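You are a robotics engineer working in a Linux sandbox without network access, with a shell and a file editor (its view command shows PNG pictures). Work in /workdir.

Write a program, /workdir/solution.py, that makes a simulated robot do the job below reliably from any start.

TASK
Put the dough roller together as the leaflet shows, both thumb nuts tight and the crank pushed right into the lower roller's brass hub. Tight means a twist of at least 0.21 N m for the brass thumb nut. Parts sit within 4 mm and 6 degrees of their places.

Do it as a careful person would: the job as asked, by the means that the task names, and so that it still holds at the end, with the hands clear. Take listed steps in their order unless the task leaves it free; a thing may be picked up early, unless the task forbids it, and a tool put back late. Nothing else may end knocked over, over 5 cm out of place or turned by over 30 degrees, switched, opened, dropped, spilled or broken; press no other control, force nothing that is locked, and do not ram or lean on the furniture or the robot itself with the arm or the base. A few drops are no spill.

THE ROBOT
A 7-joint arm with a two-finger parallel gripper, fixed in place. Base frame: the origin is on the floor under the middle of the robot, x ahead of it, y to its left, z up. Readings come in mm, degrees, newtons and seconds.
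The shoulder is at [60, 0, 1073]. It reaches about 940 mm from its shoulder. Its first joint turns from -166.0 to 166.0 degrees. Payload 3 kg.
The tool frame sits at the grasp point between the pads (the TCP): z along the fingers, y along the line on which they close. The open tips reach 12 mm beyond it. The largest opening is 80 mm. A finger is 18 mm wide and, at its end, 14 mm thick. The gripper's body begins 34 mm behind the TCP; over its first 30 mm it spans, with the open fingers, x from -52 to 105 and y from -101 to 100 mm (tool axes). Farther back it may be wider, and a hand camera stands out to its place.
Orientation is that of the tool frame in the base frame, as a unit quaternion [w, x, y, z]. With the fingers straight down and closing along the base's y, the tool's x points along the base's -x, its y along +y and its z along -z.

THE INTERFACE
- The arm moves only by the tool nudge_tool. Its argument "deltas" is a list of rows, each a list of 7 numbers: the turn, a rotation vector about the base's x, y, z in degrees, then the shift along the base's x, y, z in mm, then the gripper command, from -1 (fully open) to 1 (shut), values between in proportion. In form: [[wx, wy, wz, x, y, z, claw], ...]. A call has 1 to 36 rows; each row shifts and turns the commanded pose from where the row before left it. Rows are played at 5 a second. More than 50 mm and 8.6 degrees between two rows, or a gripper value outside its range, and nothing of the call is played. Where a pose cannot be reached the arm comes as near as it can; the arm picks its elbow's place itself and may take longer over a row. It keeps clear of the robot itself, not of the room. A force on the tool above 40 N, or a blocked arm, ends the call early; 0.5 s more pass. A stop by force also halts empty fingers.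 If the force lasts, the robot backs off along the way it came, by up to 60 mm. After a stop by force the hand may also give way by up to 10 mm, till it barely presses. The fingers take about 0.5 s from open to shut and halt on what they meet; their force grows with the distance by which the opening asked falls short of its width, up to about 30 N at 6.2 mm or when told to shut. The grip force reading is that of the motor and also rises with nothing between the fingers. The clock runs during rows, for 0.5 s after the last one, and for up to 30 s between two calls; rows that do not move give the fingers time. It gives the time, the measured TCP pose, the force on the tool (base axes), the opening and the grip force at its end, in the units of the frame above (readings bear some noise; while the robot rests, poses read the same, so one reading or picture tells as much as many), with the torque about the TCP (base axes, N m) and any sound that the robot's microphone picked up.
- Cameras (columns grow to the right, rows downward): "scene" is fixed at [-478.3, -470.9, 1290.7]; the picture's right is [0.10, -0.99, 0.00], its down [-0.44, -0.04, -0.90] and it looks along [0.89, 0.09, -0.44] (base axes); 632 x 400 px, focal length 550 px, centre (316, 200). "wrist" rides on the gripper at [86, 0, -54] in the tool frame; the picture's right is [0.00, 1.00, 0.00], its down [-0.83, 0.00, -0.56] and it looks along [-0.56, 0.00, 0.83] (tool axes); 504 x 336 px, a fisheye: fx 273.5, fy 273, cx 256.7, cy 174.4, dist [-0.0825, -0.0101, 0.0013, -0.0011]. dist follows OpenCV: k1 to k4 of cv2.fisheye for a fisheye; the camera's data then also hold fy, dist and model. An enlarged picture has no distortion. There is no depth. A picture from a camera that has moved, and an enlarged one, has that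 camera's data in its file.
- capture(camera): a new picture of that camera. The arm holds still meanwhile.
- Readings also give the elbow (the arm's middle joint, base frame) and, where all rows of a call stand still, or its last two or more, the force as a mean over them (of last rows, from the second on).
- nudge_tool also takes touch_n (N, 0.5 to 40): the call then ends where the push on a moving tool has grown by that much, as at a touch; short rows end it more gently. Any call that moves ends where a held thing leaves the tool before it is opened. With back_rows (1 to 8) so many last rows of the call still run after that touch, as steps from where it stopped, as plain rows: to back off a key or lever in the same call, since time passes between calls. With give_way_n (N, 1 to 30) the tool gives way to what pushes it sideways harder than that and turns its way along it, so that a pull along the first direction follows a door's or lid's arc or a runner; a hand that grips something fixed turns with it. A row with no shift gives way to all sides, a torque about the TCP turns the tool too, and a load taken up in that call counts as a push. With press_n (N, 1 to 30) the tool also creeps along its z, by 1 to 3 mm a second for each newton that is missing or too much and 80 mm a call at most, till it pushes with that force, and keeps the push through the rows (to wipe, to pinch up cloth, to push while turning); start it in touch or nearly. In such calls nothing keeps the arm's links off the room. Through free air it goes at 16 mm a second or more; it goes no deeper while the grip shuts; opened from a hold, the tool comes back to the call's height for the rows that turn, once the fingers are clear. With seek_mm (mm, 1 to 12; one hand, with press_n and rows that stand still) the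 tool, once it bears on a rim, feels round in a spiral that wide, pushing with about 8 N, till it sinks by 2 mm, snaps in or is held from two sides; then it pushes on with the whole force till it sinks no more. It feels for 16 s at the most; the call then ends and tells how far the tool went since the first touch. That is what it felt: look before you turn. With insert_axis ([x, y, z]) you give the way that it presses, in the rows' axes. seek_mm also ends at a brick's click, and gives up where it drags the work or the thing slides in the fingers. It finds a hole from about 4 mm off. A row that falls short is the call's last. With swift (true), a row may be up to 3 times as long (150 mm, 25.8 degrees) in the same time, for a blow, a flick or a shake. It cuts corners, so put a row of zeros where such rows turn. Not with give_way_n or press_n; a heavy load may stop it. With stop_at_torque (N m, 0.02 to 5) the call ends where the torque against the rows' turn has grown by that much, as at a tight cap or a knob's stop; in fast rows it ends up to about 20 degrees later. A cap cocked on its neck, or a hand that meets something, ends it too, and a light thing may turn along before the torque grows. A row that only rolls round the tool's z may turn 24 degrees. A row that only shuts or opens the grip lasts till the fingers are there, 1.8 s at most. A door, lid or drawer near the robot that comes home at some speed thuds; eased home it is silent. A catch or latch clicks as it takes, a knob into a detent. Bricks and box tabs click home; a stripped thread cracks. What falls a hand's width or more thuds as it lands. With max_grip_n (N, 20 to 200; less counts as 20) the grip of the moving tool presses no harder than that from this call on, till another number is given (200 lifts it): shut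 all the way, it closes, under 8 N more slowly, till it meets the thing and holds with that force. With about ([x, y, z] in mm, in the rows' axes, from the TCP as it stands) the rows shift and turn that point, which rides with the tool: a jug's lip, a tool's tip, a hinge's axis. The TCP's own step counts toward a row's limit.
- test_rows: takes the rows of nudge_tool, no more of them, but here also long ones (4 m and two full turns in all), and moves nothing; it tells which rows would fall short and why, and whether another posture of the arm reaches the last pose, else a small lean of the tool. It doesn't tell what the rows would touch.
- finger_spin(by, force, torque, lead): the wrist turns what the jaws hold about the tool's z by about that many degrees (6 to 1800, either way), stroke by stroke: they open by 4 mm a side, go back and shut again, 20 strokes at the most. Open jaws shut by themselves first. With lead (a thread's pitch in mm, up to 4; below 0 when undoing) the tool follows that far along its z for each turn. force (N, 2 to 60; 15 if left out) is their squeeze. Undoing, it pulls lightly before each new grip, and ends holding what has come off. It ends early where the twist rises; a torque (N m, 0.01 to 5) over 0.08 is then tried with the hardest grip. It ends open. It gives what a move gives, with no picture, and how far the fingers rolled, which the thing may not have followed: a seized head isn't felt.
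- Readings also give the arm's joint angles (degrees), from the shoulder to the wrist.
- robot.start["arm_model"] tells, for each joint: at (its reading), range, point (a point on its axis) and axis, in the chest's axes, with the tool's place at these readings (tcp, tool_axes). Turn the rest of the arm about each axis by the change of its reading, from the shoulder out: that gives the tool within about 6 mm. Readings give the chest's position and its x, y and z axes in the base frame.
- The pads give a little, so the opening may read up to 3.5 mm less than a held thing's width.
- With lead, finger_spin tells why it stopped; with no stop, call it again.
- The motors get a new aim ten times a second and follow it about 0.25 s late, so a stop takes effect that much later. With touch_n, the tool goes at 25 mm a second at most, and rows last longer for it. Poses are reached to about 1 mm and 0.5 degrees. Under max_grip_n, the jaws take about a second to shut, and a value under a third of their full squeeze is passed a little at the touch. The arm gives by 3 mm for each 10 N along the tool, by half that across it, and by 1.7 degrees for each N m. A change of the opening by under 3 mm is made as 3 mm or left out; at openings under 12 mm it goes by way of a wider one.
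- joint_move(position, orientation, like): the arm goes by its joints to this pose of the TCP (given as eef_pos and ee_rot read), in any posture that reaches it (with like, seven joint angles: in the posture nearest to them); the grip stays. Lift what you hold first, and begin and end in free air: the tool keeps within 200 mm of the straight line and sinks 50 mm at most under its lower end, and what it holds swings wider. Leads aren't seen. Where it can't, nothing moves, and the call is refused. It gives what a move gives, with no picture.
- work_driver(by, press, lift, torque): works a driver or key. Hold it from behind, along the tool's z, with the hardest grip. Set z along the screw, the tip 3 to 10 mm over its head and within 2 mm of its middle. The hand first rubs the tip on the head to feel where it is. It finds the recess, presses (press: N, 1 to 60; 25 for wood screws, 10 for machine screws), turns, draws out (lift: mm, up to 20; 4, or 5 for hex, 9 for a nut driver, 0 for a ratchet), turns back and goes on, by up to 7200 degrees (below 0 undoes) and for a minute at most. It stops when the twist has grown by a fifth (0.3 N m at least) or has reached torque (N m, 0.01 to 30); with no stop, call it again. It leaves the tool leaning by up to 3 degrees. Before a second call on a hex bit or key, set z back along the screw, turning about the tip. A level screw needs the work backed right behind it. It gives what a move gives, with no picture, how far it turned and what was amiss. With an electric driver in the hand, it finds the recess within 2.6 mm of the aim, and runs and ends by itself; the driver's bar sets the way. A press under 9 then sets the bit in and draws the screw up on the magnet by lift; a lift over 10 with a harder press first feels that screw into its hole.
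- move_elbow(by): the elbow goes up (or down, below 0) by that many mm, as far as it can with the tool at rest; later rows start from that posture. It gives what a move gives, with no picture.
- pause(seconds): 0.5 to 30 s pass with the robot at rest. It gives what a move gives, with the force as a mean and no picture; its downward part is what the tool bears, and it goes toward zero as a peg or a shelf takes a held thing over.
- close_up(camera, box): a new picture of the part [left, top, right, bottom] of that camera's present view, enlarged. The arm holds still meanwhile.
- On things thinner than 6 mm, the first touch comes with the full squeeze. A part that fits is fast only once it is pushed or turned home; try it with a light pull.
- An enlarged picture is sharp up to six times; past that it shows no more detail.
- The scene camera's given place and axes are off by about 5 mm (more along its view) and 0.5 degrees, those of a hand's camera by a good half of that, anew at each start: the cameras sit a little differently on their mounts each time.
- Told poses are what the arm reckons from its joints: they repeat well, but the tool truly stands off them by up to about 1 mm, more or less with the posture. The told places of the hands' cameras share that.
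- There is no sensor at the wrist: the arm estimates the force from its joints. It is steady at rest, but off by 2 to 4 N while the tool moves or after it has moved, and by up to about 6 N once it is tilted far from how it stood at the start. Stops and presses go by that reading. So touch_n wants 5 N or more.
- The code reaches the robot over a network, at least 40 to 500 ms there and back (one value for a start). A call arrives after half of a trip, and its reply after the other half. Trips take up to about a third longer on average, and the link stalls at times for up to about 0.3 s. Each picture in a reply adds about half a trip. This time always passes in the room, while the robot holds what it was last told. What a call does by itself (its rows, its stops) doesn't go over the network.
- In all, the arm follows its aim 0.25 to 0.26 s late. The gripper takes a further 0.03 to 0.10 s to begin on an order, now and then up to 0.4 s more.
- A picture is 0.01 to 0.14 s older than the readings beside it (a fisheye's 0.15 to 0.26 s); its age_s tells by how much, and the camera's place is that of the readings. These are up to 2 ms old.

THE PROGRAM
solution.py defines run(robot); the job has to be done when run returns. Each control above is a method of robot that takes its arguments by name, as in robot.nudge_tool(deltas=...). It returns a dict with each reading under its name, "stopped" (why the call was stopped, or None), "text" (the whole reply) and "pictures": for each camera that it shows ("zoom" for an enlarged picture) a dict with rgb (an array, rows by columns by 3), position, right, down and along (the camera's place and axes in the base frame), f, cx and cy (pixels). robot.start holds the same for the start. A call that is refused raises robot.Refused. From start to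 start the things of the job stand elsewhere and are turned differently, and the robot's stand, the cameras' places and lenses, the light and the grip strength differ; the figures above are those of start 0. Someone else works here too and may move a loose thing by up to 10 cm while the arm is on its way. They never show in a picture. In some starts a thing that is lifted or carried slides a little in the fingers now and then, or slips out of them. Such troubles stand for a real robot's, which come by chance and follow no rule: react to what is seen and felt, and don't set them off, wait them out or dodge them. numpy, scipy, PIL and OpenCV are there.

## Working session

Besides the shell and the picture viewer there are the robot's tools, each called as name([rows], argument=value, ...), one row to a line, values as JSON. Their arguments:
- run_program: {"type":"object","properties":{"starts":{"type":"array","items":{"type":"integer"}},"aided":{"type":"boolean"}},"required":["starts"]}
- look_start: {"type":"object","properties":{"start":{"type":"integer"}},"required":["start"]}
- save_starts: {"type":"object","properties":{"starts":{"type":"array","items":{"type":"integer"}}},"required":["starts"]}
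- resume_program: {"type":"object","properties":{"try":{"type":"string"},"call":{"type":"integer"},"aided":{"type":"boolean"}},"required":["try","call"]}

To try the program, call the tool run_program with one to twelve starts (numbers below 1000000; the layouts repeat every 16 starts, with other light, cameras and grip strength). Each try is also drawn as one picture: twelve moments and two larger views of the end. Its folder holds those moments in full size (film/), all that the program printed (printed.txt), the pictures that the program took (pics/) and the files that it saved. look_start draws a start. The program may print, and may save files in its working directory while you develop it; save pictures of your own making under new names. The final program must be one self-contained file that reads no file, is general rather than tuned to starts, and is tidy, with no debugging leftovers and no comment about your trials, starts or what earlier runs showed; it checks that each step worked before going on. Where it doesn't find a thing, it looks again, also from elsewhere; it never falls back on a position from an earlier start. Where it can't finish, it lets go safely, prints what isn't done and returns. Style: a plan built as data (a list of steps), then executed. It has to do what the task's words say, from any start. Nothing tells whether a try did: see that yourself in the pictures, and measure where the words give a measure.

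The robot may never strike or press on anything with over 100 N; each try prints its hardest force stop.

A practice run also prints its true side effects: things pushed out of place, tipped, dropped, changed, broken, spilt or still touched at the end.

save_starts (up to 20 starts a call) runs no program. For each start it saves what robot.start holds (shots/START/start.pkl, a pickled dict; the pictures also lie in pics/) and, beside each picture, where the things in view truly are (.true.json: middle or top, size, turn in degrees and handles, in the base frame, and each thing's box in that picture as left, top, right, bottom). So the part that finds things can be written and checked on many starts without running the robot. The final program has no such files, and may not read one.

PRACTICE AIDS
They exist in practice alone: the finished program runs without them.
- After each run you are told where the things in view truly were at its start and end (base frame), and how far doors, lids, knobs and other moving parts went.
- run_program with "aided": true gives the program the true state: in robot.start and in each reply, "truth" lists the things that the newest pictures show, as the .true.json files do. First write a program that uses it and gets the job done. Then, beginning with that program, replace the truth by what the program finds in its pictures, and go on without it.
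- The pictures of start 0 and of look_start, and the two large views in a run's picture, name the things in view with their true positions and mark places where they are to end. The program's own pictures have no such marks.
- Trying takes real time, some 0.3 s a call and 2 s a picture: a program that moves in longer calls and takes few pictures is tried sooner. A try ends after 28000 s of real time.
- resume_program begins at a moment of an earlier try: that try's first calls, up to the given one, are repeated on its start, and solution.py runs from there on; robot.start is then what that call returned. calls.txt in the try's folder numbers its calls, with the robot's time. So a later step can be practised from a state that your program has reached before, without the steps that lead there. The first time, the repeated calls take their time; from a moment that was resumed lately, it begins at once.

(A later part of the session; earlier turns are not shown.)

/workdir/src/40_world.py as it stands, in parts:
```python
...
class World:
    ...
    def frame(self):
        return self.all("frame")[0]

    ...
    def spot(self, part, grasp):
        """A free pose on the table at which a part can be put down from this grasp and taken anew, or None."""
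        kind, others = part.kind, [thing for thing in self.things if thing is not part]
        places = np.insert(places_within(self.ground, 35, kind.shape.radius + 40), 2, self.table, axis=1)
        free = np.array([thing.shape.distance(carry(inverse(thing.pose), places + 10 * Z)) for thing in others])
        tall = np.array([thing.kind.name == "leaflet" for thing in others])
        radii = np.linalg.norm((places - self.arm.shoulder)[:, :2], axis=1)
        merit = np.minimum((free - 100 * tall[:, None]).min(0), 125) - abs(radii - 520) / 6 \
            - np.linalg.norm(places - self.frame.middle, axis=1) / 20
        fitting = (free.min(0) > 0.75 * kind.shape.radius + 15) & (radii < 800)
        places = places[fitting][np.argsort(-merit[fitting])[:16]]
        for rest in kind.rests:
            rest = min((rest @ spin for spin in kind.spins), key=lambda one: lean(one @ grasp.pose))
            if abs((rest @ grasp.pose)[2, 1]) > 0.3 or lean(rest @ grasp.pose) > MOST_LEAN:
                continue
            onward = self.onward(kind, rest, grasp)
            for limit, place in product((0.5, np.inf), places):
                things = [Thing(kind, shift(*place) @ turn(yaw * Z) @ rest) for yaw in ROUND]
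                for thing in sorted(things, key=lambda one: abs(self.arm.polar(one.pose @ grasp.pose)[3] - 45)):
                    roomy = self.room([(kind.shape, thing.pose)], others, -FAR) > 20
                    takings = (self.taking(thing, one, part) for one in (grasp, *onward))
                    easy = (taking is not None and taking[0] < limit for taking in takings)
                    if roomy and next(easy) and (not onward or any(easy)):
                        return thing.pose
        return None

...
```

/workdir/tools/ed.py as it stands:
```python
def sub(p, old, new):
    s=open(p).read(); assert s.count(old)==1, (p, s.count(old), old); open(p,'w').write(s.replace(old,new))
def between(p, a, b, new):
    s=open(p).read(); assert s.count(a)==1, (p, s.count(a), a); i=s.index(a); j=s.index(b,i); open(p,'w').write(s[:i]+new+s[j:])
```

```bash
cd /workdir && cat src/70_job.py src/80_run.py
```

```text
# ---------------------------------------------------------------- carrying out the steps

POOR, FAIR, GOOD, CLEAR, SURE = 0.3, 0.45, 0.6, 0.75, 0.9   # supports of a fit
TOUCH = 7.0
DITHER = ((0, 0), (0, 0), (1.2, 0), (-1.2, 0), (0, 1.2), (0, -1.2))
THREAD = 1.25                            # the studs' pitch
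TIGHT = 0.21                             # N m
CORNER_LEVER = 0.015                     # N m for each N of grip, to slide the jaws over a nut's corners
NUT_OPENING = 44.0
DRAW = 40.0                              # how far the frame may be drawn back
# How far a part is looked for (aside, in height, in tilt) and in what steps, by whether it is stray and small
SEARCHES = {(False, False): (20, 20, 26, 5), (False, True): (18, 12, 26, 3),
            (True, False): (24, 48, 60, 8), (True, True): (15, 21, 48, 3)}


def best_of(fits):
    return max(fits, key=lambda one: one.support)


class Job:
    def __init__(self, robot):
        self.robot = robot
        self.arm = Arm(robot)
        self.world = World(self.arm, self.arm.shoulder[2] - TABLE_DEPTH, [], step=PLAN[0])
        self.survey = None
        self.portraits = []              # pictures of the frame with no stray part on it
        self.held = None                 # the thing in the hand
        self.grasp = None                # and how it is held
        self.drawn = False               # the frame has been drawn back
        self.wary = False                # the present step has failed more than once

    # ------------------------------------------------------------ moving

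    @property
    def load(self):
        return (self.held.shape, inverse(self.grasp.pose)) if self.held else None

    def move(self, *goals, **options):
        """Plays a move and tells whether it was stopped. The loss of a held part is trouble."""
        stopped = self.arm.go(*goals, **options)
        if self.held and ("left the tool" in (stopped or "") or self.arm.gap < 0.75 * self.grasp.width - 0.6):
            lost, self.held = self.held, None
            raise Trouble(f"the {lost.kind.name} slipped out of the fingers")
        return bool(stopped)

    def go_round(self, goal):
        """Takes the lowest clear way to a goal; tells False if there is none."""
        way = self.world.route(goal, self.load)
        if way and self.move(*way, goal, goal, mm=25 if self.held else 45):
            raise Trouble("the arm was stopped on its way")
        return bool(way)

    def centre_elbow(self):
        """The arm lets its elbow drift aside as it works; this brings it back, high over the table."""
        arm = self.arm
        _, bearing, _, yaw, _, _ = arm.polar(arm.aim)
        x, y, _ = arm.shoulder + carry(turn(bearing * Z), 500 * X)
        if not self.go_round(shift(x, y, self.world.table + 350) @ downward(bearing + np.clip(yaw, -60, 150))):
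            self.move(*self.world.leg(arm.aim, self.world.table + 350, 0), mm=15, touch_n=2 * TOUCH)
        arm.centre_elbow()

    def travel(self, goal):
        arm = self.arm
        if self.held and apart(arm.aim, goal)[0] > 60 and self.move(*self.world.low_way(goal, self.load), mm=25):
            raise Trouble("the arm was stopped on its way")
        for attempt in range(3):
            if attempt == 2 or arm.swivel > (100 if self.held else 30) and apart(arm.aim, goal)[0] > 60:
                self.centre_elbow()
            if self.go_round(goal) and max(apart(arm.pose, goal)) < 2:
                return
        raise Trouble("the arm does not get to a pose")

    def set_jaws(self, width):
        """Opens or shuts the empty jaws, first rising till they have room for it."""
        arm = self.arm
        if abs(arm.gap - width) > 2:
            for _ in range(10):
                if min(self.world.hand_room(arm.aim, gap) for gap in np.linspace(arm.gap, width, 4)[1:]) > 5:
                    break
                self.move(shift(z=20) @ arm.aim, mm=15)
        arm.open_to(width)

    def view_of(self, points, yaw, pitch, distance, but=None, swing=180):
        self.travel(self.world.viewpoint(points, yaw, pitch, distance, but, swing))
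        return self.arm.look(points)

    def bearing(self, place):
        return heading(place - self.arm.shoulder)

    # ------------------------------------------------------------ finding

    def wide_views(self, stations):
        """Pictures of the table from above. A station is (bearing, radius); the far ones look back."""
        views = []
        self.set_jaws(OPEN)
        for bearing, radius in stations:
            far = radius > 600
            target = carry(turn(bearing * Z), radius * X) + (*self.arm.shoulder[:2], self.world.table)
            tool = aimed(target, bearing + 180 * far, 30 if far else 22, 410)
            if self.world.spare(tool) > 2:
                self.travel(tool)
                views.append(self.arm.look())
        return views

    def look_round(self, bearing, offset=0):
        near, far = ([(bearing + side + offset, radius - 4 * offset) for side in sides]
                     for radius, sides in ((480, (-48, -16, 14, 42)), (700, (33, 11, -11, -33))))
        stations = near[::-1] + far[::-1] if self.bearing(self.arm.pose[:3, 3]) > bearing else near + far
        return self.wide_views(stations)

    def match(self, thing, views, spans, step, enough):
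        """Fits a thing near its pose. A small one is also tried in its other rests till its support is enough."""
        kind, others, small = thing.kind, self.world.near(thing.middle, thing), thing.kind.small
        shape = kind.seen(thing.pose) if small or step < 2 else kind.shape
        fits = [locate(shape, thing.pose, views, (*spans, 0.2, 0.2, 90 if small else 8), others, step=step)]
        for rest in kind.rests:
            if small and not thing.stray and best_of(fits).support < enough:
                pose = shift(*(thing.middle - carry(rest, kind.shape.middle))[:2], self.world.table) @ rest
                fits.append(locate(kind.seen(pose), pose, views, (18, 18, 0.6, 0.2, 0.2, 180), others, step=2))
        return best_of(fits)

    def refine(self, thing, height=0.6):
        """Fits a thing's edges to the survey's pictures; gives the support."""
        views = sorted(self.survey.views,
                       key=lambda view: np.linalg.norm(view.project(thing.middle) - view.middle + (0, 45)))
        found = self.match(thing, views[:4], (12, 12, height), 2 if thing.kind.small else 3, CLEAR)
        thing.pose = found.pose
        return found.support

    def detect(self, kind, height=0.6):
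        """Finds one more thing of a kind in the survey's pictures, or None."""
        rests = (SAME, shift(z=20)) if kind.small else kind.rests
        guesses = sorted(chain(*(self.survey.guesses(kind, rest) for rest in rests)), key=lambda pair: -pair[0])
        best, most = None, 0.25
        for _, pose in guesses[:3]:
            thing = Thing(kind, pose, {"leaflet": 8.0, "cradle": 4.0}.get(kind.name, 2.5))
            if "roller" in kind.name and any(np.linalg.norm(cradle.middle - thing.middle) < 60
                                             for cradle in self.world.all("cradle")):
                thing.pose = shift(z=CRADLE_LIFT) @ pose
            support = self.refine(thing, height) if most < 0.5 else 0
            if support > most and not self.world.clashes(thing):
                best, most = thing, support
        if best:
            best.doubt = VAGUE if kind.grasps and most < (GOOD if kind.small else FAIR) else best.doubt
            self.survey.blank(best)
        return best

    def find_frame(self, step):
        arm, world = self.arm, self.world
        scene = self.robot.start["pictures"]["scene"]
        eye, along = np.array(scene["position"]), np.array(scene["along"])
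        first = self.bearing(eye + along * (world.table - eye[2]) / along[2])
        world.things, views = [], []
        for side in (0, 40, -40, 80, -80, 120, -120):
            views += self.wide_views([(np.clip(first + side, -150, 150), 580)])
            guesses = Survey(views, world.table, arm.shoulder).guesses(KINDS["frame"], SAME)
            if guesses and guesses[0][0] > 0.5:
                break
        bearing = self.bearing(guesses[0][1][:3, 3]) if guesses else first
        self.survey = Survey(views + self.look_round(bearing), world.table, arm.shoulder)
        for name, height in (("frame", 15), ("leaflet", 0.6)):
            thing = self.detect(KINDS[name], height)
            if thing is None:
                raise Trouble(f"the {name} is not to be seen")
            world.things.append(thing)
            world.table = self.survey.table = world.frame.pose[2, 3]

    def measure_frame(self, step=None):
        """Close views from all round give the frame's pose and the table's height.

        While the frame is bare they also give the camera's true place. Those taken for a step are kept.
        """
        world, frame = self.world, self.world.frame
        bearing, built = self.bearing(frame.middle), [(thing.shape, thing.pose) for thing in world.built]
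        tops = [box((-20, 20), (-45, 45), (120, STUD_TOP)) + side * SLOT_X * X for side in BOTH]
        wishes = ((FRAME.corners, -70, 5, 300), (FRAME.corners, 0, 15, 330), (tops[0], 0, 0, 150),
                  (FRAME.corners, 70, 5, 300), (tops[1], 90, 10, 155), (FRAME.corners, 160, 25, 300))
        self.set_jaws(OPEN)
        views = [self.view_of(carry(frame.pose, points), bearing + side, pitch, distance, frame)
                 for points, side, pitch, distance in wishes if not built or distance > 200]
        found = locate(FRAME, frame.pose, views, (14, 14, 2 if built else 14, 0, 0, 3), built, step=2.5, tries=1)
        for _ in range(2):
            found = fit(FRAME, found.pose, views, (5, 5, 3, 0.05, 0.05, 3), (5, 4, 3, 2, 1.2, 0.8, 0.6), built,
                        mend_slack=None if built else (3, 3, 4, 0.4, 0.4, 0.4))
        if found.support < (GOOD if step else POOR):
            raise Trouble("the frame does not show clearly")
        world.move_frame(found.pose)
        frame.doubt = 0.3
        if step:
            self.portraits = views
        if not built:
            leaflet, = world.all("leaflet")
            world.table = self.survey.table = leaflet.pose[2, 3] = found.pose[2, 3]
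            leaflet.doubt = 3.0
            self.refine(leaflet)

    def find_parts(self, step=None):
        world = self.world
        world.ground = self.survey.ground
        for kind in KINDS.values():
            while len(world.all(kind.name)) < kind.count and (thing := self.detect(kind)):
                world.things.append(thing)

    def look_again(self, offset):
        """New pictures of the table and of the frame. All that lies loose has to be found anew."""
        world, frame = self.world, self.world.frame
        self.survey = Survey(self.look_round(self.bearing(frame.middle), offset), world.table, self.arm.shoulder)
        world.things = [thing for thing in world.things if thing.seat is not None or thing.kind.name in FIXTURES]
        before = frame.pose
        if self.refine(frame) < FAIR:
            for _, pose in self.survey.guesses(frame.kind, SAME)[:1]:
                world.move_frame(min((pose @ twin for twin in HALF_TURNS), key=lambda one: apart(one, before)[1]))
                self.refine(frame)
        world.move_frame(frame.pose)
        self.measure_frame()
        for thing in world.things:
            self.survey.blank(thing)

    def fallen(self, kind):
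        """The likeliest places on or by the frame at which a kind's colours show that its portraits don't have."""
        world, frame, views, masks = self.world, self.world.frame, [], []
        marks = carry(frame.pose, FRAME.corners)
        for portrait in self.portraits:
            self.travel(portrait.tool)
            view = self.arm.look(marks)
            mask = view.changes(portrait, marks) * colours_of(view.rgb)[..., kind.colours].sum(2)
            if world.built and world.built[-1].kind is kind:
                mask[view.silhouette(kind.shape, world.built[-1].pose, 3)] = np.nan
            views.append(view)
            masks.append(mask)
        cells = carry(frame.pose, lattice((168, 132, 108), 6) + 112 * Z)
        return lumps(carved(cells, views, masks, world.near(frame.middle)), kind.shape.radius)

    def choose_side(self, step):
        """Makes +x the crank's end: the right one as seen from the frame's lettering."""
        frame = self.world.frame
        if carry(inverse(frame.pose), self.arm.shoulder)[1] > 0:
            frame.pose = frame.pose @ HALF_TURNS[1]
        face = carry(frame.pose, dots((-95, 95), (-75, -75), (7, 13), (381, 1, 7)))
        view = self.view_of(face[::50], heading(frame.pose[:3, 1]), 0, 250, frame, 40)
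        line = np.log(view.shades(face).reshape(1, 381, 7).mean(2) + 0.01)
        grain = abs(cv2.GaussianBlur(line, (0, 0), 1.5) - cv2.GaussianBlur(line, (0, 0), 8))[0]
        lettered = np.median(grain[110:270]) > 2.5 * np.median(np.r_[grain[:90], grain[-90:]])
        if not lettered:
            frame.pose = frame.pose @ HALF_TURNS[1]

    # ------------------------------------------------------------ taking and putting down

    def inspect(self, thing):
        """Finds the pose of a part that may lie aslant or on something, in close views from three sides.

        Tells whether it is there; if not, it is forgotten.
        """
        world, kind, middle = self.world, thing.kind, thing.middle
        reach, height, tilt, step = SEARCHES[thing.stray, kind.small]
        points, views, fits = middle + rod(2, (0, 0), kind.shape.radius + 10, (-25, 35), 12), [], []
        for side in (-70, 40, 150):
            with suppress(Trouble):
                views.append(self.view_of(points, self.bearing(middle) + side, 0, 130 + 1.5 * kind.shape.radius, thing))
        for rest in kind.rests:
            x, y, z = middle - carry(rest, kind.shape.middle)
            pose = shift(x, y, z if thing.stray else world.table + 12) @ rest
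            spans = (reach, reach, height, 4 if "roller" in kind.name else tilt, tilt, 180)
            fits.append(locate(kind.seen(pose), pose, views, spans, world.near(middle, thing), step=step, tries=8))
        thing.pose, thing.doubt, thing.inspected = best_of(fits).pose, 1.0, True
        if best_of(fits).support < (GOOD if kind.small else FAIR) or world.clashes(thing):
            world.things.remove(thing)
        return thing in world.things

    def sight(self, thing):
        """Measures a loose thing in a close view; tells whether it lay about where it was thought to."""
        view = self.arm.look(carry(thing.pose, thing.shape.corners), 14)
        found = self.match(thing, [view], (9, 9, 0.6), 1, SURE)
        if found.support < (FAIR if thing.inspected else CLEAR if thing.kind.small else GOOD):
            if thing.inspected or found.support < FAIR and not self.wary:
                thing.stray = False
                raise Trouble(f"the {thing.kind.name} is not where it was")
< truncated lines 280-409 >
...@ seat @ self.grasp.pose
            arm.settle(shift(*(step.hover * way)) @ tool, axes=sides)
            before, left = arm.aim, way @ (arm.pose - tool)[:3, 3] - short
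            for force in (TOUCH, TOUCH + 4):
                self.move(shift(*(-(left + (0 if short else step.beyond)) * way)) @ arm.aim, touch_n=force, mm=4)
                left = way @ (arm.pose - tool)[:3, 3] - short
                if left < 0.8 and not step.firm:
                    break
            if left < 2.5:
                return seat
            self.move(before, mm=10)
        raise Trouble(f"the {step.part} does not go into its seat")

    def check_seat(self, step, part, seat):
        """Looks for a part about its seat, from more sides if need be; tells whether it sits there.

        If it shows there but is off its seat, it stays known as a stray; if it doesn't show, it is forgotten.
        """
        world, views, turning = self.world, [], step.spans[3] > 90
        pivot = part.pose if turning else part.pose @ shift(*part.shape.middle)
        corners = part.shape.solids[0] if turning else part.shape.corners
        points = thinned(part.shape.wire, 12 if turning else 60)
        points = np.vstack([carry(part.pose @ turn(roll * X), points) for roll in (ROUND if turning else (0,))])
        yaw = heading(-world.frame.pose[:3, 0]) if turning else attitude(self.arm.pose)[0]
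        least = GOOD if part.kind.small else FAIR
        for side, enough in zip((70, -70, 0) if turning else (0, 70, -70), (CLEAR, CLEAR, least)):
            swing = 180 if not side else 40 if turning else 100
            views.append(self.view_of(points, yaw + side, 0, 120 + 1.3 * part.shape.radius, part, swing))
            found = locate(part.shape, part.pose, views, step.spans, world.near(part.middle, part), pivot)
            off = inverse(world.frame.pose @ seat) @ found.pose
            roll = turn(turning * heading(off[1:3, 1]) * X)
            if found.support > enough and np.linalg.norm(carry(off - roll, corners), axis=1).max() < 3.8:
                part.seat, part.pose, part.doubt, part.stray = seat @ roll, world.frame.pose @ seat @ roll, 0.3, False
                return True
        part.pose, part.doubt, part.stray = found.pose, 0.5, True
        if found.support < least:
            world.things.remove(part)
        return False

    def press_down(self, step, part, seat):
        """Presses on the high side of a part that has caught in its slot; tells whether it then sits in its seat."""
        world, frame = self.world, self.world.frame.pose
        high = -np.sign((inverse(frame) @ part.pose)[1, 2])
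        places = box((0,), (5 * high, 0), (part.shape.corners[:, 2].max() + TIP,))
        for push in sorted(grasps(0, places, ACROSS), key=lambda one: one.cost):
            if placing := world.placing(step, push, twins=[SAME]):
                over = shift(z=step.hover) @ frame @ step.seat @ push.pose
                self.set_jaws(0)
                self.travel(over)
                self.arm.settle(over)
                self.move(shift(z=placing[2] - step.hover - 1) @ self.arm.aim, touch_n=2 * TOUCH, mm=4)
                self.move(over, mm=15)
                world.things = [thing for thing in world.things if thing is not part] + [part]
                part.pose = frame @ seat
                return self.check_seat(step, part, seat)
        return False

    def put_in(self, step):
        self.fetch(step)
        part = self.held
        seat = self.insert(step)
        self.let_go(7, 25)
        part.pose, part.doubt = self.world.frame.pose @ seat, 0.3
        if not (self.check_seat(step, part, seat) or part.shape in (BLOCK, PAD) and self.press_down(step, part, seat)):
            raise Trouble(f"the {step.part} does not sit in its place")

    # ------------------------------------------------------------ the thumb nuts

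    def measure_nut(self, nut, sides):
        """Looks at a nut on its stud from these sides; gives the tool pose that grips it and its height."""
        world, views = self.world, []
        for side in sides:
            yaw = self.bearing(nut.middle) + side
            self.travel(shift(*nut.pose[:3, 3] + 58 * Z) @ downward(yaw))
            views.append(self.arm.look(carry(nut.pose, NUT.corners), 8))
        found = locate(NUT, nut.pose, views, (5, 5, 6, 0.5, 0.5, 0))
        if found.support < GOOD:
            raise Trouble("a thumb nut does not show on its stud")
        nut.pose = found.pose
        nut.seat = inverse(world.frame.pose) @ found.pose
        return shift(*carry(nut.pose, 15.5 * Z)) @ downward(yaw), nut.seat[2, 3] - NUT_SEAT

    @contextmanager
    def at_nut(self, tool):
        """Lowers the open jaws round a nut, and takes them off it afterwards."""
        arm = self.arm
        arm.settle(shift(z=14) @ tool)
        self.move(shift(z=-14) @ arm.aim, touch_n=TOUCH, mm=5)
        try:
            yield
        finally:
            arm.open_to(NUT_OPENING)
            self.move(shift(z=25) @ arm.aim, mm=15)

    def run_down(self, step):
        """Runs both nuts down to just over the plate: one nut tightened alone would tip it."""
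        self.set_jaws(NUT_OPENING)
        for nut in self.world.all("thumb nut"):
            for _ in range(10):
                tool, height = self.measure_nut(nut, (70, 0))
                if height < 1.8:
                    break
                with self.at_nut(tool):
                    degrees = min(360 * (height - 1.2) / THREAD, 900)
                    self.arm.note(self.robot.finger_spin(by=float(degrees), force=15, torque=0.4, lead=THREAD))
            else:
                raise Trouble("a thumb nut does not run down its stud")

    def wring(self, nut):
        """One stroke with the hardest grip; gives the twist that the nut withstands, or 0 if it follows.

        The wrist's torque reading is too coarse for this. But the nut has flats, and the jaws ride over
        its corners, which shows in their gap, only against a twist that grows with their grip.
        """
        arm, gaps = self.arm, []
        tool, height = self.measure_nut(nut, (10, 90))
        with self.at_nut(tool):
            arm.open_to(0)
            while len(gaps) < 24 and not self.move(stepped(arm.aim, -5 * Z, 0)):
                gaps.append(arm.gap)
                wide = np.array(gaps) > (min(gaps) + max(gaps)) / 2
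                if np.ptp(gaps) > 0.65 and (wide[1:] > wide[:-1]).sum() > 1 and height < 2.5:
                    return CORNER_LEVER * arm.reply["grip_force"]
        return 0.0

    def tighten(self, step):
        """Turns the nuts by turns till both withstand the twist that is asked for."""
        self.set_jaws(NUT_OPENING)
        for _ in range(12):
            twists = [self.wring(nut) for nut in self.world.all("thumb nut")]
            if min(twists) > TIGHT:
                return
        raise Trouble("the thumb nuts do not get tight")

    # ------------------------------------------------------------ the crank

    def draw_frame(self, step):
        """Clears the table behind the frame and draws it back by its upright, if that can be done."""
        arm, world, frame = self.arm, self.world, self.world.frame
        goal = frame.pose @ shift(-DRAW)

        def in_way(margin):
            return [thing for thing in world.things
                    if thing is not frame and world.room([(FRAME, goal)], [thing], -FAR) < margin]

        for _ in range(8):
            choice = world.way_aside(thing for thing in in_way(15) if thing.kind.grasps)
            if choice and self.take(*choice):
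                self.put_down()
        tips, stroke = frame.pose @ shift(-60, 0, 34), shift(*((-DRAW - 8) * frame.pose[:3, 0]))
        tools = [tips @ turn(slant * Y) @ downward(yaw) @ shift(z=-TIP) for slant in (18, 26, 34) for yaw in ALONG]
        tools = [tool for tool in tools if world.room([(HAND, shift(*(-8 * frame.pose[:3, 0])) @ tool)]) > 3
                 and min(world.spare(tool), world.spare(shift(z=140) @ tool)) > 4]
        if tools and not in_way(0):
            self.set_jaws(24)
            self.travel(tools[0])
            self.drawn, before = True, arm.pose
            self.move(stroke @ arm.aim, touch_n=28, mm=4)
            frame.pose = frame.pose @ shift(min(0, 8 - apart(before, arm.pose)[0]))
            self.move(shift(*(12 * frame.pose[:3, 0])) @ arm.aim, mm=6)
            self.measure_frame(step)

    def make_room(self, step):
        """Draws the frame back if the crank's end is short of room; failing that, the other end gets the crank."""
        world = self.world
        if not self.drawn and world.crank_choices() < min(2, world.crank_choices(DRAW)):
            self.draw_frame(step)
        if not world.crank_choices():
            print("There is no room for the crank on the side that the leaflet shows; it goes to the other one.")
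            world.frame.pose = world.frame.pose @ HALF_TURNS[1]

    def find_socket(self):
        """The pose of the mouth of the hub's square socket, in the frame's axes."""
        world = self.world
        frame, (roller,) = world.frame.pose, world.all("drive roller")
        mouth = frame @ shift(HUB_END, 0, LOWER_AXLE)
        points = carry(mouth, box((-20, 0), (-12, 12), (-12, 12)))
        self.set_jaws(OPEN)
        views = [self.view_of(points, heading(-frame[:3, 0]) + side, -20, 165, roller, 40) for side in (-20, 20)]
        for _ in range(2):
            found = fit(SOCKET, mouth, views, (2, 1, 1, 0, 0.3, 0.3), others=world.near(mouth[:3, 3], roller))
            # A circle through the square's corners is dark four times; where it is dark tells the roll.
            shades = sum(view.shades(carry(found.pose, ring(0, (0, 0), 6.1, 0, 96))) for view in views)
            mouth = found.pose @ turn(-np.angle(np.fft.fft(shades)[4], deg=True) / 4 * X)
        if found.support < GOOD:
            raise Trouble("the hub's socket does not show clearly")
        return inverse(frame) @ mouth

    def turn_socket(self, step):
        """Rolls the drive roller with the finger tips if the crank could not be put in as the socket stands."""
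        arm, world = self.arm, self.world
        if world.crank_choices() == len(SOCKET_ROLLS):
            return
        for _ in range(5):
            roll = turn_vector(self.find_socket())[0]
            angle = next((angle for angle in (0, -22.5, 22.5, -45) if world.crank_fits(roll + angle)), 0)
            if not angle:
                return
            top = world.frame.pose @ shift(z=LOWER_AXLE + BARREL + TIP + 8)
            tool = max((top @ downward(yaw, 10) for yaw in ALONG), key=world.spare)
            stroke = -BARREL * np.radians(angle) * world.frame.pose[:3, 1]
            self.set_jaws(0)
            self.travel(shift(*(40 * Z - stroke / 2)) @ tool)
            self.move(shift(z=-35) @ arm.aim, mm=15)
            self.move(shift(z=-18) @ arm.aim, touch_n=TOUCH, mm=3)
            self.move(shift(*stroke) @ arm.aim, press_n=TOUCH, mm=2)
            self.move(shift(z=45) @ arm.aim, mm=15)
        raise Trouble("the drive roller does not stay turned")

    def press_crank(self, step, crank):
        """Pushes a crank that hangs in the hub, but not right in, with the shut finger tips."""
        world, frame = self.world, self.world.frame.pose
        out = (inverse(frame) @ crank.pose)[0, 3] - step.seat[0, 3]
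        before = frame @ shift(out + step.seat[0, 3] + 59, 0, LOWER_AXLE - 2)
        stroke = shift(*((-out - 24) * frame[:3, 0]))
        tools = [before @ turn(slant * Y) @ downward(yaw) @ shift(z=-TIP) for slant in (18, 32, 46) for yaw in ROUND]
        tools = [tool for tool in tools if world.spare(tool) > 4 and world.room([(HAND, stroke @ tool)]) > 2]
        if not tools:
            raise Trouble("the hand has no room to push the crank")
        self.set_jaws(0)
        self.travel(tools[0])
        self.move(stroke @ self.arm.aim, touch_n=14, mm=3)
        self.move(tools[0], mm=10)
        if not self.check_seat(step, crank, step.seat):
            raise Trouble("the crank does not go right in")

    def put_crank(self, step):
        for crank in self.world.loose(step.part):
            if crank.stray and apart(crank.pose, self.world.frame.pose @ step.seat)[0] < SOCKET_DEPTH:
                return self.press_crank(step, crank)
        self.put_in(replace(step, seat=self.find_socket() @ shift(-SOCKET_DEPTH)))

    # ------------------------------------------------------------ the run of a step

    def recover(self, step, offset):
        """Frees the hand and looks anew; tells whether the step's part has turned up in its seat."""
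        world = self.world
        if self.held:
            self.put_down()
        if step is PLAN[0] or any(thing.stray for thing in world.things) and not offset:
            return False
        self.look_again(offset)
        self.find_parts()
        kind, clear = KINDS.get(step.part), [thing for thing in world.all(step.part) if thing.doubt < VAGUE]
        if not kind or len(clear) == kind.count and not self.wary:
            return False
        part = Thing(kind, world.frame.pose @ step.seat)
        world.things.append(part)
        seated = self.check_seat(step, part, step.seat)
        for place in () if part in world.things else self.fallen(kind):
            part = Thing(kind, shift(*(place - kind.shape.middle)), stray=True)
            world.things.append(part)
            if self.inspect(part):
                break
        if part in world.things:
            world.things = [thing for thing in world.things if thing.kind is not kind or thing.doubt < VAGUE]
        return seated

    def carry_out(self, step):
        """Does a step, trying again after trouble; tells whether it is done."""
        for attempt in range(8):
            self.wary = attempt > 1
            try:
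                if not (attempt and self.recover(step, (-12, 0, 12)[attempt % 3])):
                    getattr(self, step.action)(step)
                return True
            except (Trouble, self.robot.Refused) as trouble:
                print(f"{step.text}: {trouble}")
        return False

    def withdraw(self):
        """Sets down what is still held and takes the hand away."""
        arm = self.arm
        try:
            if self.held:
                self.put_down()
        except (Trouble, self.robot.Refused) as trouble:
            print(trouble)
        if self.held:
            arm.go(shift(z=self.world.table + TIP - arm.pose[2, 3]) @ arm.aim, touch_n=TOUCH, mm=5)
            self.let_go(12, 25)
        arm.go(*self.world.leg(arm.aim, self.world.table + 320, 80))


def run(robot):
    job = Job(robot)
    for number, step in enumerate(PLAN):
        if not job.carry_out(step):
            job.withdraw()
            print("Not done:", "; ".join(later.text for later in PLAN[number:]))
            return
    job.withdraw()
    print("The dough roller is put together.")
```

```bash
cd /workdir && sed -n 272,415p src/70_job.py
```

```text
    def sight(self, thing):
        """Measures a loose thing in a close view; tells whether it lay about where it was thought to."""
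        view = self.arm.look(carry(thing.pose, thing.shape.corners), 14)
        found = self.match(thing, [view], (9, 9, 0.6), 1, SURE)
        if found.support < (FAIR if thing.inspected else CLEAR if thing.kind.small else GOOD):
            if thing.inspected or found.support < FAIR and not self.wary:
                thing.stray = False
                raise Trouble(f"the {thing.kind.name} is not where it was")
            thing.doubt = VAGUE
            return False
        pose = min((found.pose @ spin for spin in thing.kind.spins), key=lambda one: apart(one, thing.pose)[1])
        distance, angle = apart(pose, thing.pose)
        thing.pose, thing.doubt = pose, 1.0
        return distance < 6 and angle < 16

    def take(self, thing, grasp, opening):
        """Picks a thing up; tells False if a closer look calls for another plan."""
        arm, world = self.arm, self.world
        self.set_jaws(opening)
        self.travel(world.above(thing.pose @ grasp.pose))
        if not self.sight(thing) or not world.taking(thing, grasp):
            return False
        tool = thing.pose @ grasp.pose
        arm.settle(world.above(tool))
        over = arm.aim
        self.move(shift(z=tool[2, 3] - arm.pose[2, 3]) @ over, touch_n=TOUCH, mm=5)
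        down, leeway = arm.pose[2, 3] - tool[2, 3] < 2.5, min(3.0, 0.5 * grasp.width)
        if down:
            arm.open_to(0)
        if not (down and -leeway < arm.gap - grasp.width < leeway + grasp.wider):
            world.misses += (tool,)
            arm.open_to(opening)
            self.move(over, mm=20)
            raise Trouble(f"the fingers did not {'close on' if down else 'get down to'} the {thing.kind.name}")
        world.things.remove(thing)
        self.held, self.grasp, thing.stray, thing.inspected = thing, grasp, False, False
        self.move(shift(z=12) @ arm.aim, mm=6)
        self.move(over, mm=20)
        return True

    def check_grasp(self, beside=(), others=()):
        """Measures how the held part sits in the fingers, in a view that also holds the points beside it."""
        part, arm = self.held, self.arm
        view = arm.look(np.vstack([carry(arm.pose @ inverse(self.grasp.pose), part.shape.corners), *beside]), 8)
        pose, play = view.tool @ inverse(self.grasp.pose), np.array(part.kind.play)
        stayed = fit(part.shape, pose, [view], play / 4, others=others, pivot=view.tool)
        slid = locate(part.shape, pose, [view], play, others, view.tool, tries=10)
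        found = slid if slid.support > stayed.support + 0.06 else stayed
        if found.support < FAIR:
            raise Trouble(f"the {part.kind.name} does not sit in the fingers as it did")
        self.grasp = replace(self.grasp, pose=inverse(found.pose) @ view.tool)
        return view

    def let_go(self, slack, rise):
        part, self.held = self.held, None
        part.pose = self.arm.pose @ inverse(self.grasp.pose)
        self.world.things.append(part)
        self.arm.open_to(self.grasp.width + self.grasp.wider + slack)
        jaws = self.arm.pose[:3, 1]
        self.move(shift(*(rise * unit(Z - jaws[2] * jaws))) @ self.arm.aim, mm=15)

    def set_down(self, pose):
        part, tool = self.held, pose @ self.grasp.pose
        over = self.world.above(tool)
        self.travel(shift(z=25) @ over)
        if self.move(shift(z=25) @ tool, mm=20):
            raise Trouble("the arm was stopped on its way")
        self.move(shift(z=-8) @ tool, touch_n=TOUCH, mm=3)
        self.let_go(12, over[2, 3] - self.arm.pose[2, 3])
        part.pose, part.doubt = pose, 3.0

    def put_down(self):
        """Sets the held part down on a free spot of the table, or else where it was taken from."""
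        pose = self.world.spot(self.held, self.grasp)
        try:
            self.set_down(self.held.pose if pose is None else pose)
        except Trouble:
            if not self.held:
                raise
            self.set_down(self.held.pose)

    def fetch(self, step):
        """Takes a part for a step, first standing it up or moving it or its neighbours if need be."""
        world = self.world
        world.step = step
        for _ in range(14):
            parts = world.loose(step.part)
            if not parts:
                raise Trouble(f"no {step.part} is to be seen")
            direct = parts[0].doubt < VAGUE and world.choose(step)
            choice = direct or parts[0].doubt < VAGUE and world.choose_aside(step)
            if not choice:
                parts = [part for part in parts if not part.inspected]
                if not parts:
                    break
                if not self.inspect(parts[0]):
                    self.find_parts()
            elif self.take(*choice):
                if direct:
                    return
                self.put_down()
        raise Trouble(f"the hand can't get at the {step.part}")

    # ------------------------------------------------------------ fitting

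    def line_up(self, step):
        """Brings the held part before its seat and measures both; gives the frame's pose and the placing."""
        world, part, looked = self.world, self.held, None
        frame, seat = world.frame, step.seat
        for _ in range(4):
            placing = looked is not None and world.placing(replace(step, seat=seat), self.grasp, twins=[SAME])
            placing = placing or world.placing(step, self.grasp)
            if placing is None:
                raise Trouble(f"the {part.kind.name} can't be fitted the way it is held")
            _, seat, short = placing
            hover = frame.pose @ shift(*(step.hover * np.array(step.way))) @ seat @ self.grasp.pose
            if looked is not None and max(apart(hover, self.arm.pose)) < 8:
                return looked, seat, short
            self.travel(hover)
            fitted = [(thing.shape, thing.pose) for thing in world.built]
            at_post = 50 < abs(seat[0, 3]) < 95
            top = carry(frame.pose, box((-15, 15), (-40, 40), (125, STUD_TOP)) + seat[0, 3] * X)
            view = self.check_grasp([top] * int(at_post), fitted + [(FRAME, frame.pose)])
            found = fit(FRAME, frame.pose, [view], (1, 1, 0.3, 0.05, 0.05, 0.3), (2, 1.2, 0.8, 0.5),
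                        fitted + [(part.shape, view.tool @ inverse(self.grasp.pose))], frame.pose @ seat)
            if found.count > 80 and found.support < POOR:
                raise Trouble("the frame is not where it was")
            looked = found.pose if at_post and found.count > 80 and found.support > GOOD else frame.pose
        raise Trouble(f"the {part.kind.name} keeps sliding in the fingers")

    def insert(self, step):
        """Moves the held part into its seat, trying a little to each side if it catches."""
        arm = self.arm
        for offset in DITHER:
            frame, seat, short = self.line_up(step)
            way = frame[:3, :3] @ step.way
            sides = [frame[:3, k] for k in range(3) if not step.way[k]]
            tool = shift(*(offset @ np.array(sides))) @ frame @ seat @ self.grasp.pose
            arm.settle(shift(*(step.hover * way)) @ tool, axes=sides)
            before, left = arm.aim, way @ (arm.pose - tool)[:3, 3] - short
            for force in (TOUCH, TOUCH + 4):
                self.move(shift(*(-(left + (0 if short else step.beyond)) * way)) @ arm.aim, touch_n=force, mm=4)
                left = way @ (arm.pose - tool)[:3, 3] - short
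                if left < 0.8 and not step.firm:
```

```bash
cd /workdir && cat dev/dry.py; cat /tmp/sum.sh; cat build.sh
```

```text
"""dry run of the planner on made-up layouts: python dry.py first last"""
import sys,re,time,io,contextlib,traceback; sys.path.insert(0,'/workdir/dev')
import os; os.environ['OMP_NUM_THREADS']='1'; os.environ['OPENBLAS_NUM_THREADS']='1'
import rep
from rep import *
cv2.setNumThreads(1)
L={}
for f in sorted(glob.glob('/workdir/runs/04[78]*/log.txt')):
    run=f.split('/')[-2]; m=re.search(r'STEP #(\d+) make room',open(f).read())
    if m: L[int(run.split('start')[1])%16]=(run,int(m[1]))
def layout(seed):
    rng=np.random.default_rng(seed); lay=seed%16; w=state(*L[lay]); sh=w.arm.shoulder
    ty=heading(w.all('leaflet')[0].pose[:3,0]); T=turn(ty*Z)[:3,:3]
    fy=((w.frame.pose[:3,3]-sh)@T)[1]; move=T@(rng.uniform(-40,40),np.clip(fy+rng.uniform(-50,50),440,700)-fy,0)
    w.ground=w.ground+move[:2]; old=w.things; w.things=[]
    cradle=[t for t in old if t.kind.name=='cradle'][0]; c0=cradle.pose.copy()
    old.sort(key=lambda t:(t.kind.name!='frame',-t.shape.radius))
    sides=ConvexHull(w.ground).equations
    for t in old:
        name=t.kind.name
        if 'roller' in name: continue
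        for k in range(3000):
            j={'frame':(15,15),'leaflet':(60,25),'cradle':(30,30)}.get(name,(50,50)); j=np.array(j)*(1+k/150)
            yaw={'leaflet':rng.uniform(-6,6),'cradle':rng.uniform(-12,12)}.get(name,rng.uniform(-180,180))
            if name=='frame': yaw=rng.uniform(-180,180)
            p=stepped(t.pose,yaw*Z,move+T@(*rng.uniform(-j,j),0)); n=Thing(t.kind,p,{'frame':0.3,'leaflet':3,'cradle':4}.get(name,2.5))
            r=np.linalg.norm((n.middle-sh)[:2])
            if name!='leaflet' and not 314<r<{'cradle':820,'flour pan':838,'frame':705}.get(name,800): continue
            if name=='leaflet' and carry(inverse(p),w.frame.middle)[1]>-155: continue
            if name!='leaflet' and (carry(p,t.shape.corners)[:,:2]@sides[:,:2].T+sides[:,2]).max()>-5: continue
            if name!='frame' and name!='leaflet' and carry(inverse(w.all('leaflet')[0].pose),n.middle)[1]>60: continue
            group=[n]+([Thing(o.kind,p@inverse(c0)@o.pose,2.5) for o in old if 'roller' in o.kind.name] if name=='cradle' else [])
            if all(o.shape.gap_to(g.shape,inverse(o.pose)@g.pose)>=15 for o in w.things for g in group): break
        else: raise Exception('no place')
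        w.things+=group
    return lay,w,rng
class Dry:
    class Refused(Exception): pass
    def __init__(s,lay): s.start=Fake(lay).start; s.calls=0; s.want=None; s.notes=[]; s.gap=80
    def reply(s):
        x,y,z,w=Rotation.from_matrix(s.pose[:3,:3]).as_quat(); s.calls+=1
        return {'eef_pos':s.pose[:3,3].tolist(),'ee_rot':[w,x,y,z],'finger_gap':s.gap,'joint angles':[0]*7,'stopped':None,'grip_force':30}
    def nudge_tool(s,deltas,**o):
        job=s.job
        for row in deltas:
            s.pose=stepped(s.pose,row[:3],np.array(row[3:6]))
            s.gap=(1-row[6])*40
            if s.gap==0 and s.want: s.gap=s.want
        if not o.get('touch_n') and not o.get('press_n'):
            if job.arm.posture(s.pose)[0]<0: s.notes.append('unreach@%s:%s'%(s.step,sys._getframe(4).f_code.co_name))
        return s.reply()
    def joint_move(s,**o): return s.reply()
class V:
    def __init__(s,pose): s.tool=pose
Arm.look=lambda s,*a: V(s.pose)
rep.fit=lambda shape,pose,*a,**k: Fit(pose,1.0,500)
rep.locate=rep.fit
class DryJob(Job):
    def sight(s,t): t.doubt=1.0; return True
    def take(s,t,g,o):
        s.robot.want=g.width; s.robot.notes+=['aside:'+t.kind.name]*(t.kind.name!=s.part); return Job.take(s,t,g,o)
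    def put_down(s): s.robot.notes.append('down:'+s.held.kind.name); Job.put_down(s)
    def let_go(s,*a): s.robot.want=None; Job.let_go(s,*a)
    def refine(s,*a): return 1.0
    def choose_side(s,step):
        frame=s.world.frame; pose=frame.pose
        if carry(inverse(frame.pose), s.arm.shoulder)[1] > 0: frame.pose = frame.pose @ HALF_TURNS[1]
        face = carry(frame.pose, dots((-95, 95), (-75, -75), (7, 13), (381, 1, 7)))
        s.view_of(face[::50], heading(frame.pose[:3, 1]), 0, 250, frame, 40); frame.pose=pose
    def find_socket(s):
        w=s.world; frame=w.frame.pose; mouth=frame@shift(HUB_END,0,LOWER_AXLE); points=carry(mouth,box((-20,0),(-12,12),(-12,12))); s.set_jaws(OPEN)
        for side in (-20,20): s.view_of(points,heading(-frame[:3,0])+side,-20,165,w.all('drive roller')[0],40)
        return shift(HUB_END,0,LOWER_AXLE)@turn(s.roll*X)
    def move(s,*g,**o):
        if o.get('press_n'):
            s.roll=wrapped(s.roll-np.degrees((g[0]-s.arm.aim)[:3,3]@s.world.frame.pose[:3,1]/BARREL),0,90); s.robot.notes.append('roll')
        return Job.move(s,*g,**o)
    def draw_frame(s,step):
        Job.draw_frame(s,step); s.robot.notes.append('drawn' if s.drawn else 'NOTDRAWN')
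    def run_down(s,step):
        s.set_jaws(NUT_OPENING)
        for nut in s.world.all('thumb nut'):
            nut.pose=shift(z=-7.3)@nut.pose
            for sides in ((70,0),(10,90)):
                tool,_=s.measure_nut(nut,sides)
                with s.at_nut(tool):
                    room=min(s.world.hand_room(stepped(tool,a*Z,0),NUT_OPENING,[t for t in s.world.things if t.seat is None]) for a in range(-120,61,30))
                    spare=min(s.world.spare(stepped(tool,a*Z,0)) for a in range(-120 if sides[0]==10 else 0,1,30))
                    if room<3 or spare<0: s.robot.notes.append('NUT room %.0f spare %.0f'%(room,spare))
    def tighten(s,step): pass
    def carry_out(s,step):
        for attempt in range(2):
            try:
                if s.held: s.put_down()
                getattr(s,step.action)(step); return True
            except Trouble as e:
                print(step.text,':',e)
                if 'get at' in str(e): break
        return False
    def recover(s,step,offset):
        if s.held: s.put_down()
        return False
    def inspect(s,t): t.inspected=True; return True
def trial(seed,verbose=False):
    lay,w,rng=layout(seed); r=Dry(lay); job=DryJob(r); r.job=job; r.pose=job.arm.pose; w.arm=job.arm; job.world=w; w.step=PLAN[0]; job.roll=rng.uniform(-45,45)
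    job.survey=V(0); lf=w.all('leaflet')[0].pose; fr=inverse(lf)@w.frame.pose
    head='%d r %.0f yaw %.0f leaf %s'%(seed,np.linalg.norm((w.frame.middle-w.arm.shoulder)[:2]),heading(fr[:3,0]),fr[:2,3].round())
    t=time.time(); out=io.StringIO(); ok=True
    with contextlib.redirect_stdout(out):
        try:
            for step in PLAN[1:]:
                if step.action=='find_parts': continue
                r.step=step.text; job.part=step.part
                if not job.carry_out(step): ok=False; break
        except Exception: ok=False; print(traceback.format_exc())
    print(head,'OK' if ok else 'FAILED','%.0fs'%(time.time()-t),*dict.fromkeys(r.notes),'|','; '.join(dict.fromkeys(out.getvalue().split('\n'))),flush=True)
    return job
if __name__=='__main__':
    for seed in (range(int(sys.argv[1]),int(sys.argv[2])) if len(sys.argv)==3 else map(int,sys.argv[1].split(','))):
        try: trial(seed)
        except Exception as e: print(seed,'layout',e)
cat "$@" | sed 's/down:bearing block/db/; s/down:pressure pad/dp/; s/unreach@run.*measure_frame/UNREACH/; s/There is no room.*other one/OTHERSIDE/' | cut -c1-220 > /tmp/all.txt; wc -l < /tmp/all.txt; grep -v "OK.*| $" /tmp/all.txt; grep "unreach\|UNREACH\|NUT\|NOTD" /tmp/all.txt | grep "OK.*| $"
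#!/bin/bash
# usage: build.sh [experiment files]
cd /workdir; cat src/*.py "$@" > solution.py; python -c "import ast;ast.parse(open('/workdir/solution.py').read())"; wc -l solution.py
```

```bash
cd /workdir && cp -r src src_bak9 && PYTHONPATH=tools python - <<'E'
from ed import *
p='src/40_world.py'
sub(p,"""            for limit, place in product((0.5, np.inf), places):""","""            for limit, place in product((0.5, np.inf), places if onward else ()):""")
sub(p,"""if roomy and next(easy) and (not onward or any(easy)):""","""if roomy and next(easy) and any(easy):""")
sub(p,"""            - np.linalg.norm(places - self.frame.middle, axis=1) / 20
""","""            - sum(np.linalg.norm(places - thing.middle, axis=1) for thing in (self.frame, part)) / 20
""")
E
./build.sh; (timeout 500 python dev/dry.py 0,17,20,21,72,156,160,1,2,3,4,5 > /tmp/a.txt 2>&1 &  timeout 500 python dev/dry.py 6,7,8,9,10,11,12,13,14,15,16,18 > /tmp/b.txt 2>&1; wait); cut -c1-200 /tmp/a.txt /tmp/b.txt
```

```text
2042 solution.py
0 r 556 yaw 149 leaf [ 125. -201.] OK 29s down:drive roller | 
17 r 481 yaw -23 leaf [   8. -170.] OK 38s down:bearing block down:crank | 
20 r 642 yaw -165 leaf [  -3. -159.] OK 24s down:crank | 
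21 r 465 yaw 167 leaf [ -73. -277.] OK 21s | 
72 r 518 yaw 109 leaf [  58. -255.] OK 26s roll | 
156 r 648 yaw 86 leaf [ 178. -166.] OK 32s aside:crank down:crank drawn roll | 
160 r 565 yaw -48 leaf [ 102. -191.] OK 27s down:crank | 
1 r 555 yaw -7 leaf [  34. -188.] OK 23s | 
2 r 620 yaw 85 leaf [ 168. -187.] OK 33s aside:crank down:crank aside:bearing block down:bearing block drawn | 
3 r 521 yaw -14 leaf [ 140. -198.] OK 26s down:bearing block | 
4 r 609 yaw -62 leaf [  16. -178.] OK 27s | 
5 r 483 yaw -37 leaf [  30. -255.] OK 24s down:bearing block | 
6 r 567 yaw 138 leaf [ -32. -229.] OK 32s down:drive roller down:bearing block down:pressure pad | 
7 r 510 yaw 119 leaf [-112. -202.] OK 28s down:bearing block | 
8 r 624 yaw 140 leaf [  72. -217.] OK 25s | 
9 r 580 yaw 128 leaf [  40. -196.] OK 46s aside:bearing block down:bearing block drawn | 
10 r 555 yaw 139 leaf [ 157. -280.] OK 25s down:bearing block | 
11 r 636 yaw -125 leaf [ -40. -185.] OK 28s down:bearing block | 
12 r 702 yaw 111 leaf [ 121. -213.] OK 51s aside:crank down:crank aside:bearing block down:bearing block drawn roll | 
13 r 686 yaw 63 leaf [  35. -193.] OK 30s down:crank | There is no room for the crank on the side that the leaflet shows; it goes to the other one.; 
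14 r 519 yaw -98 leaf [  92. -263.] OK 24s | 
15 r 475 yaw 167 leaf [-150. -267.] OK 26s down:drive roller | 
16 r 576 yaw -174 leaf [  49. -163.] OK 25s | 
18 r 670 yaw 24 leaf [ 103. -202.] OK 30s | 
```

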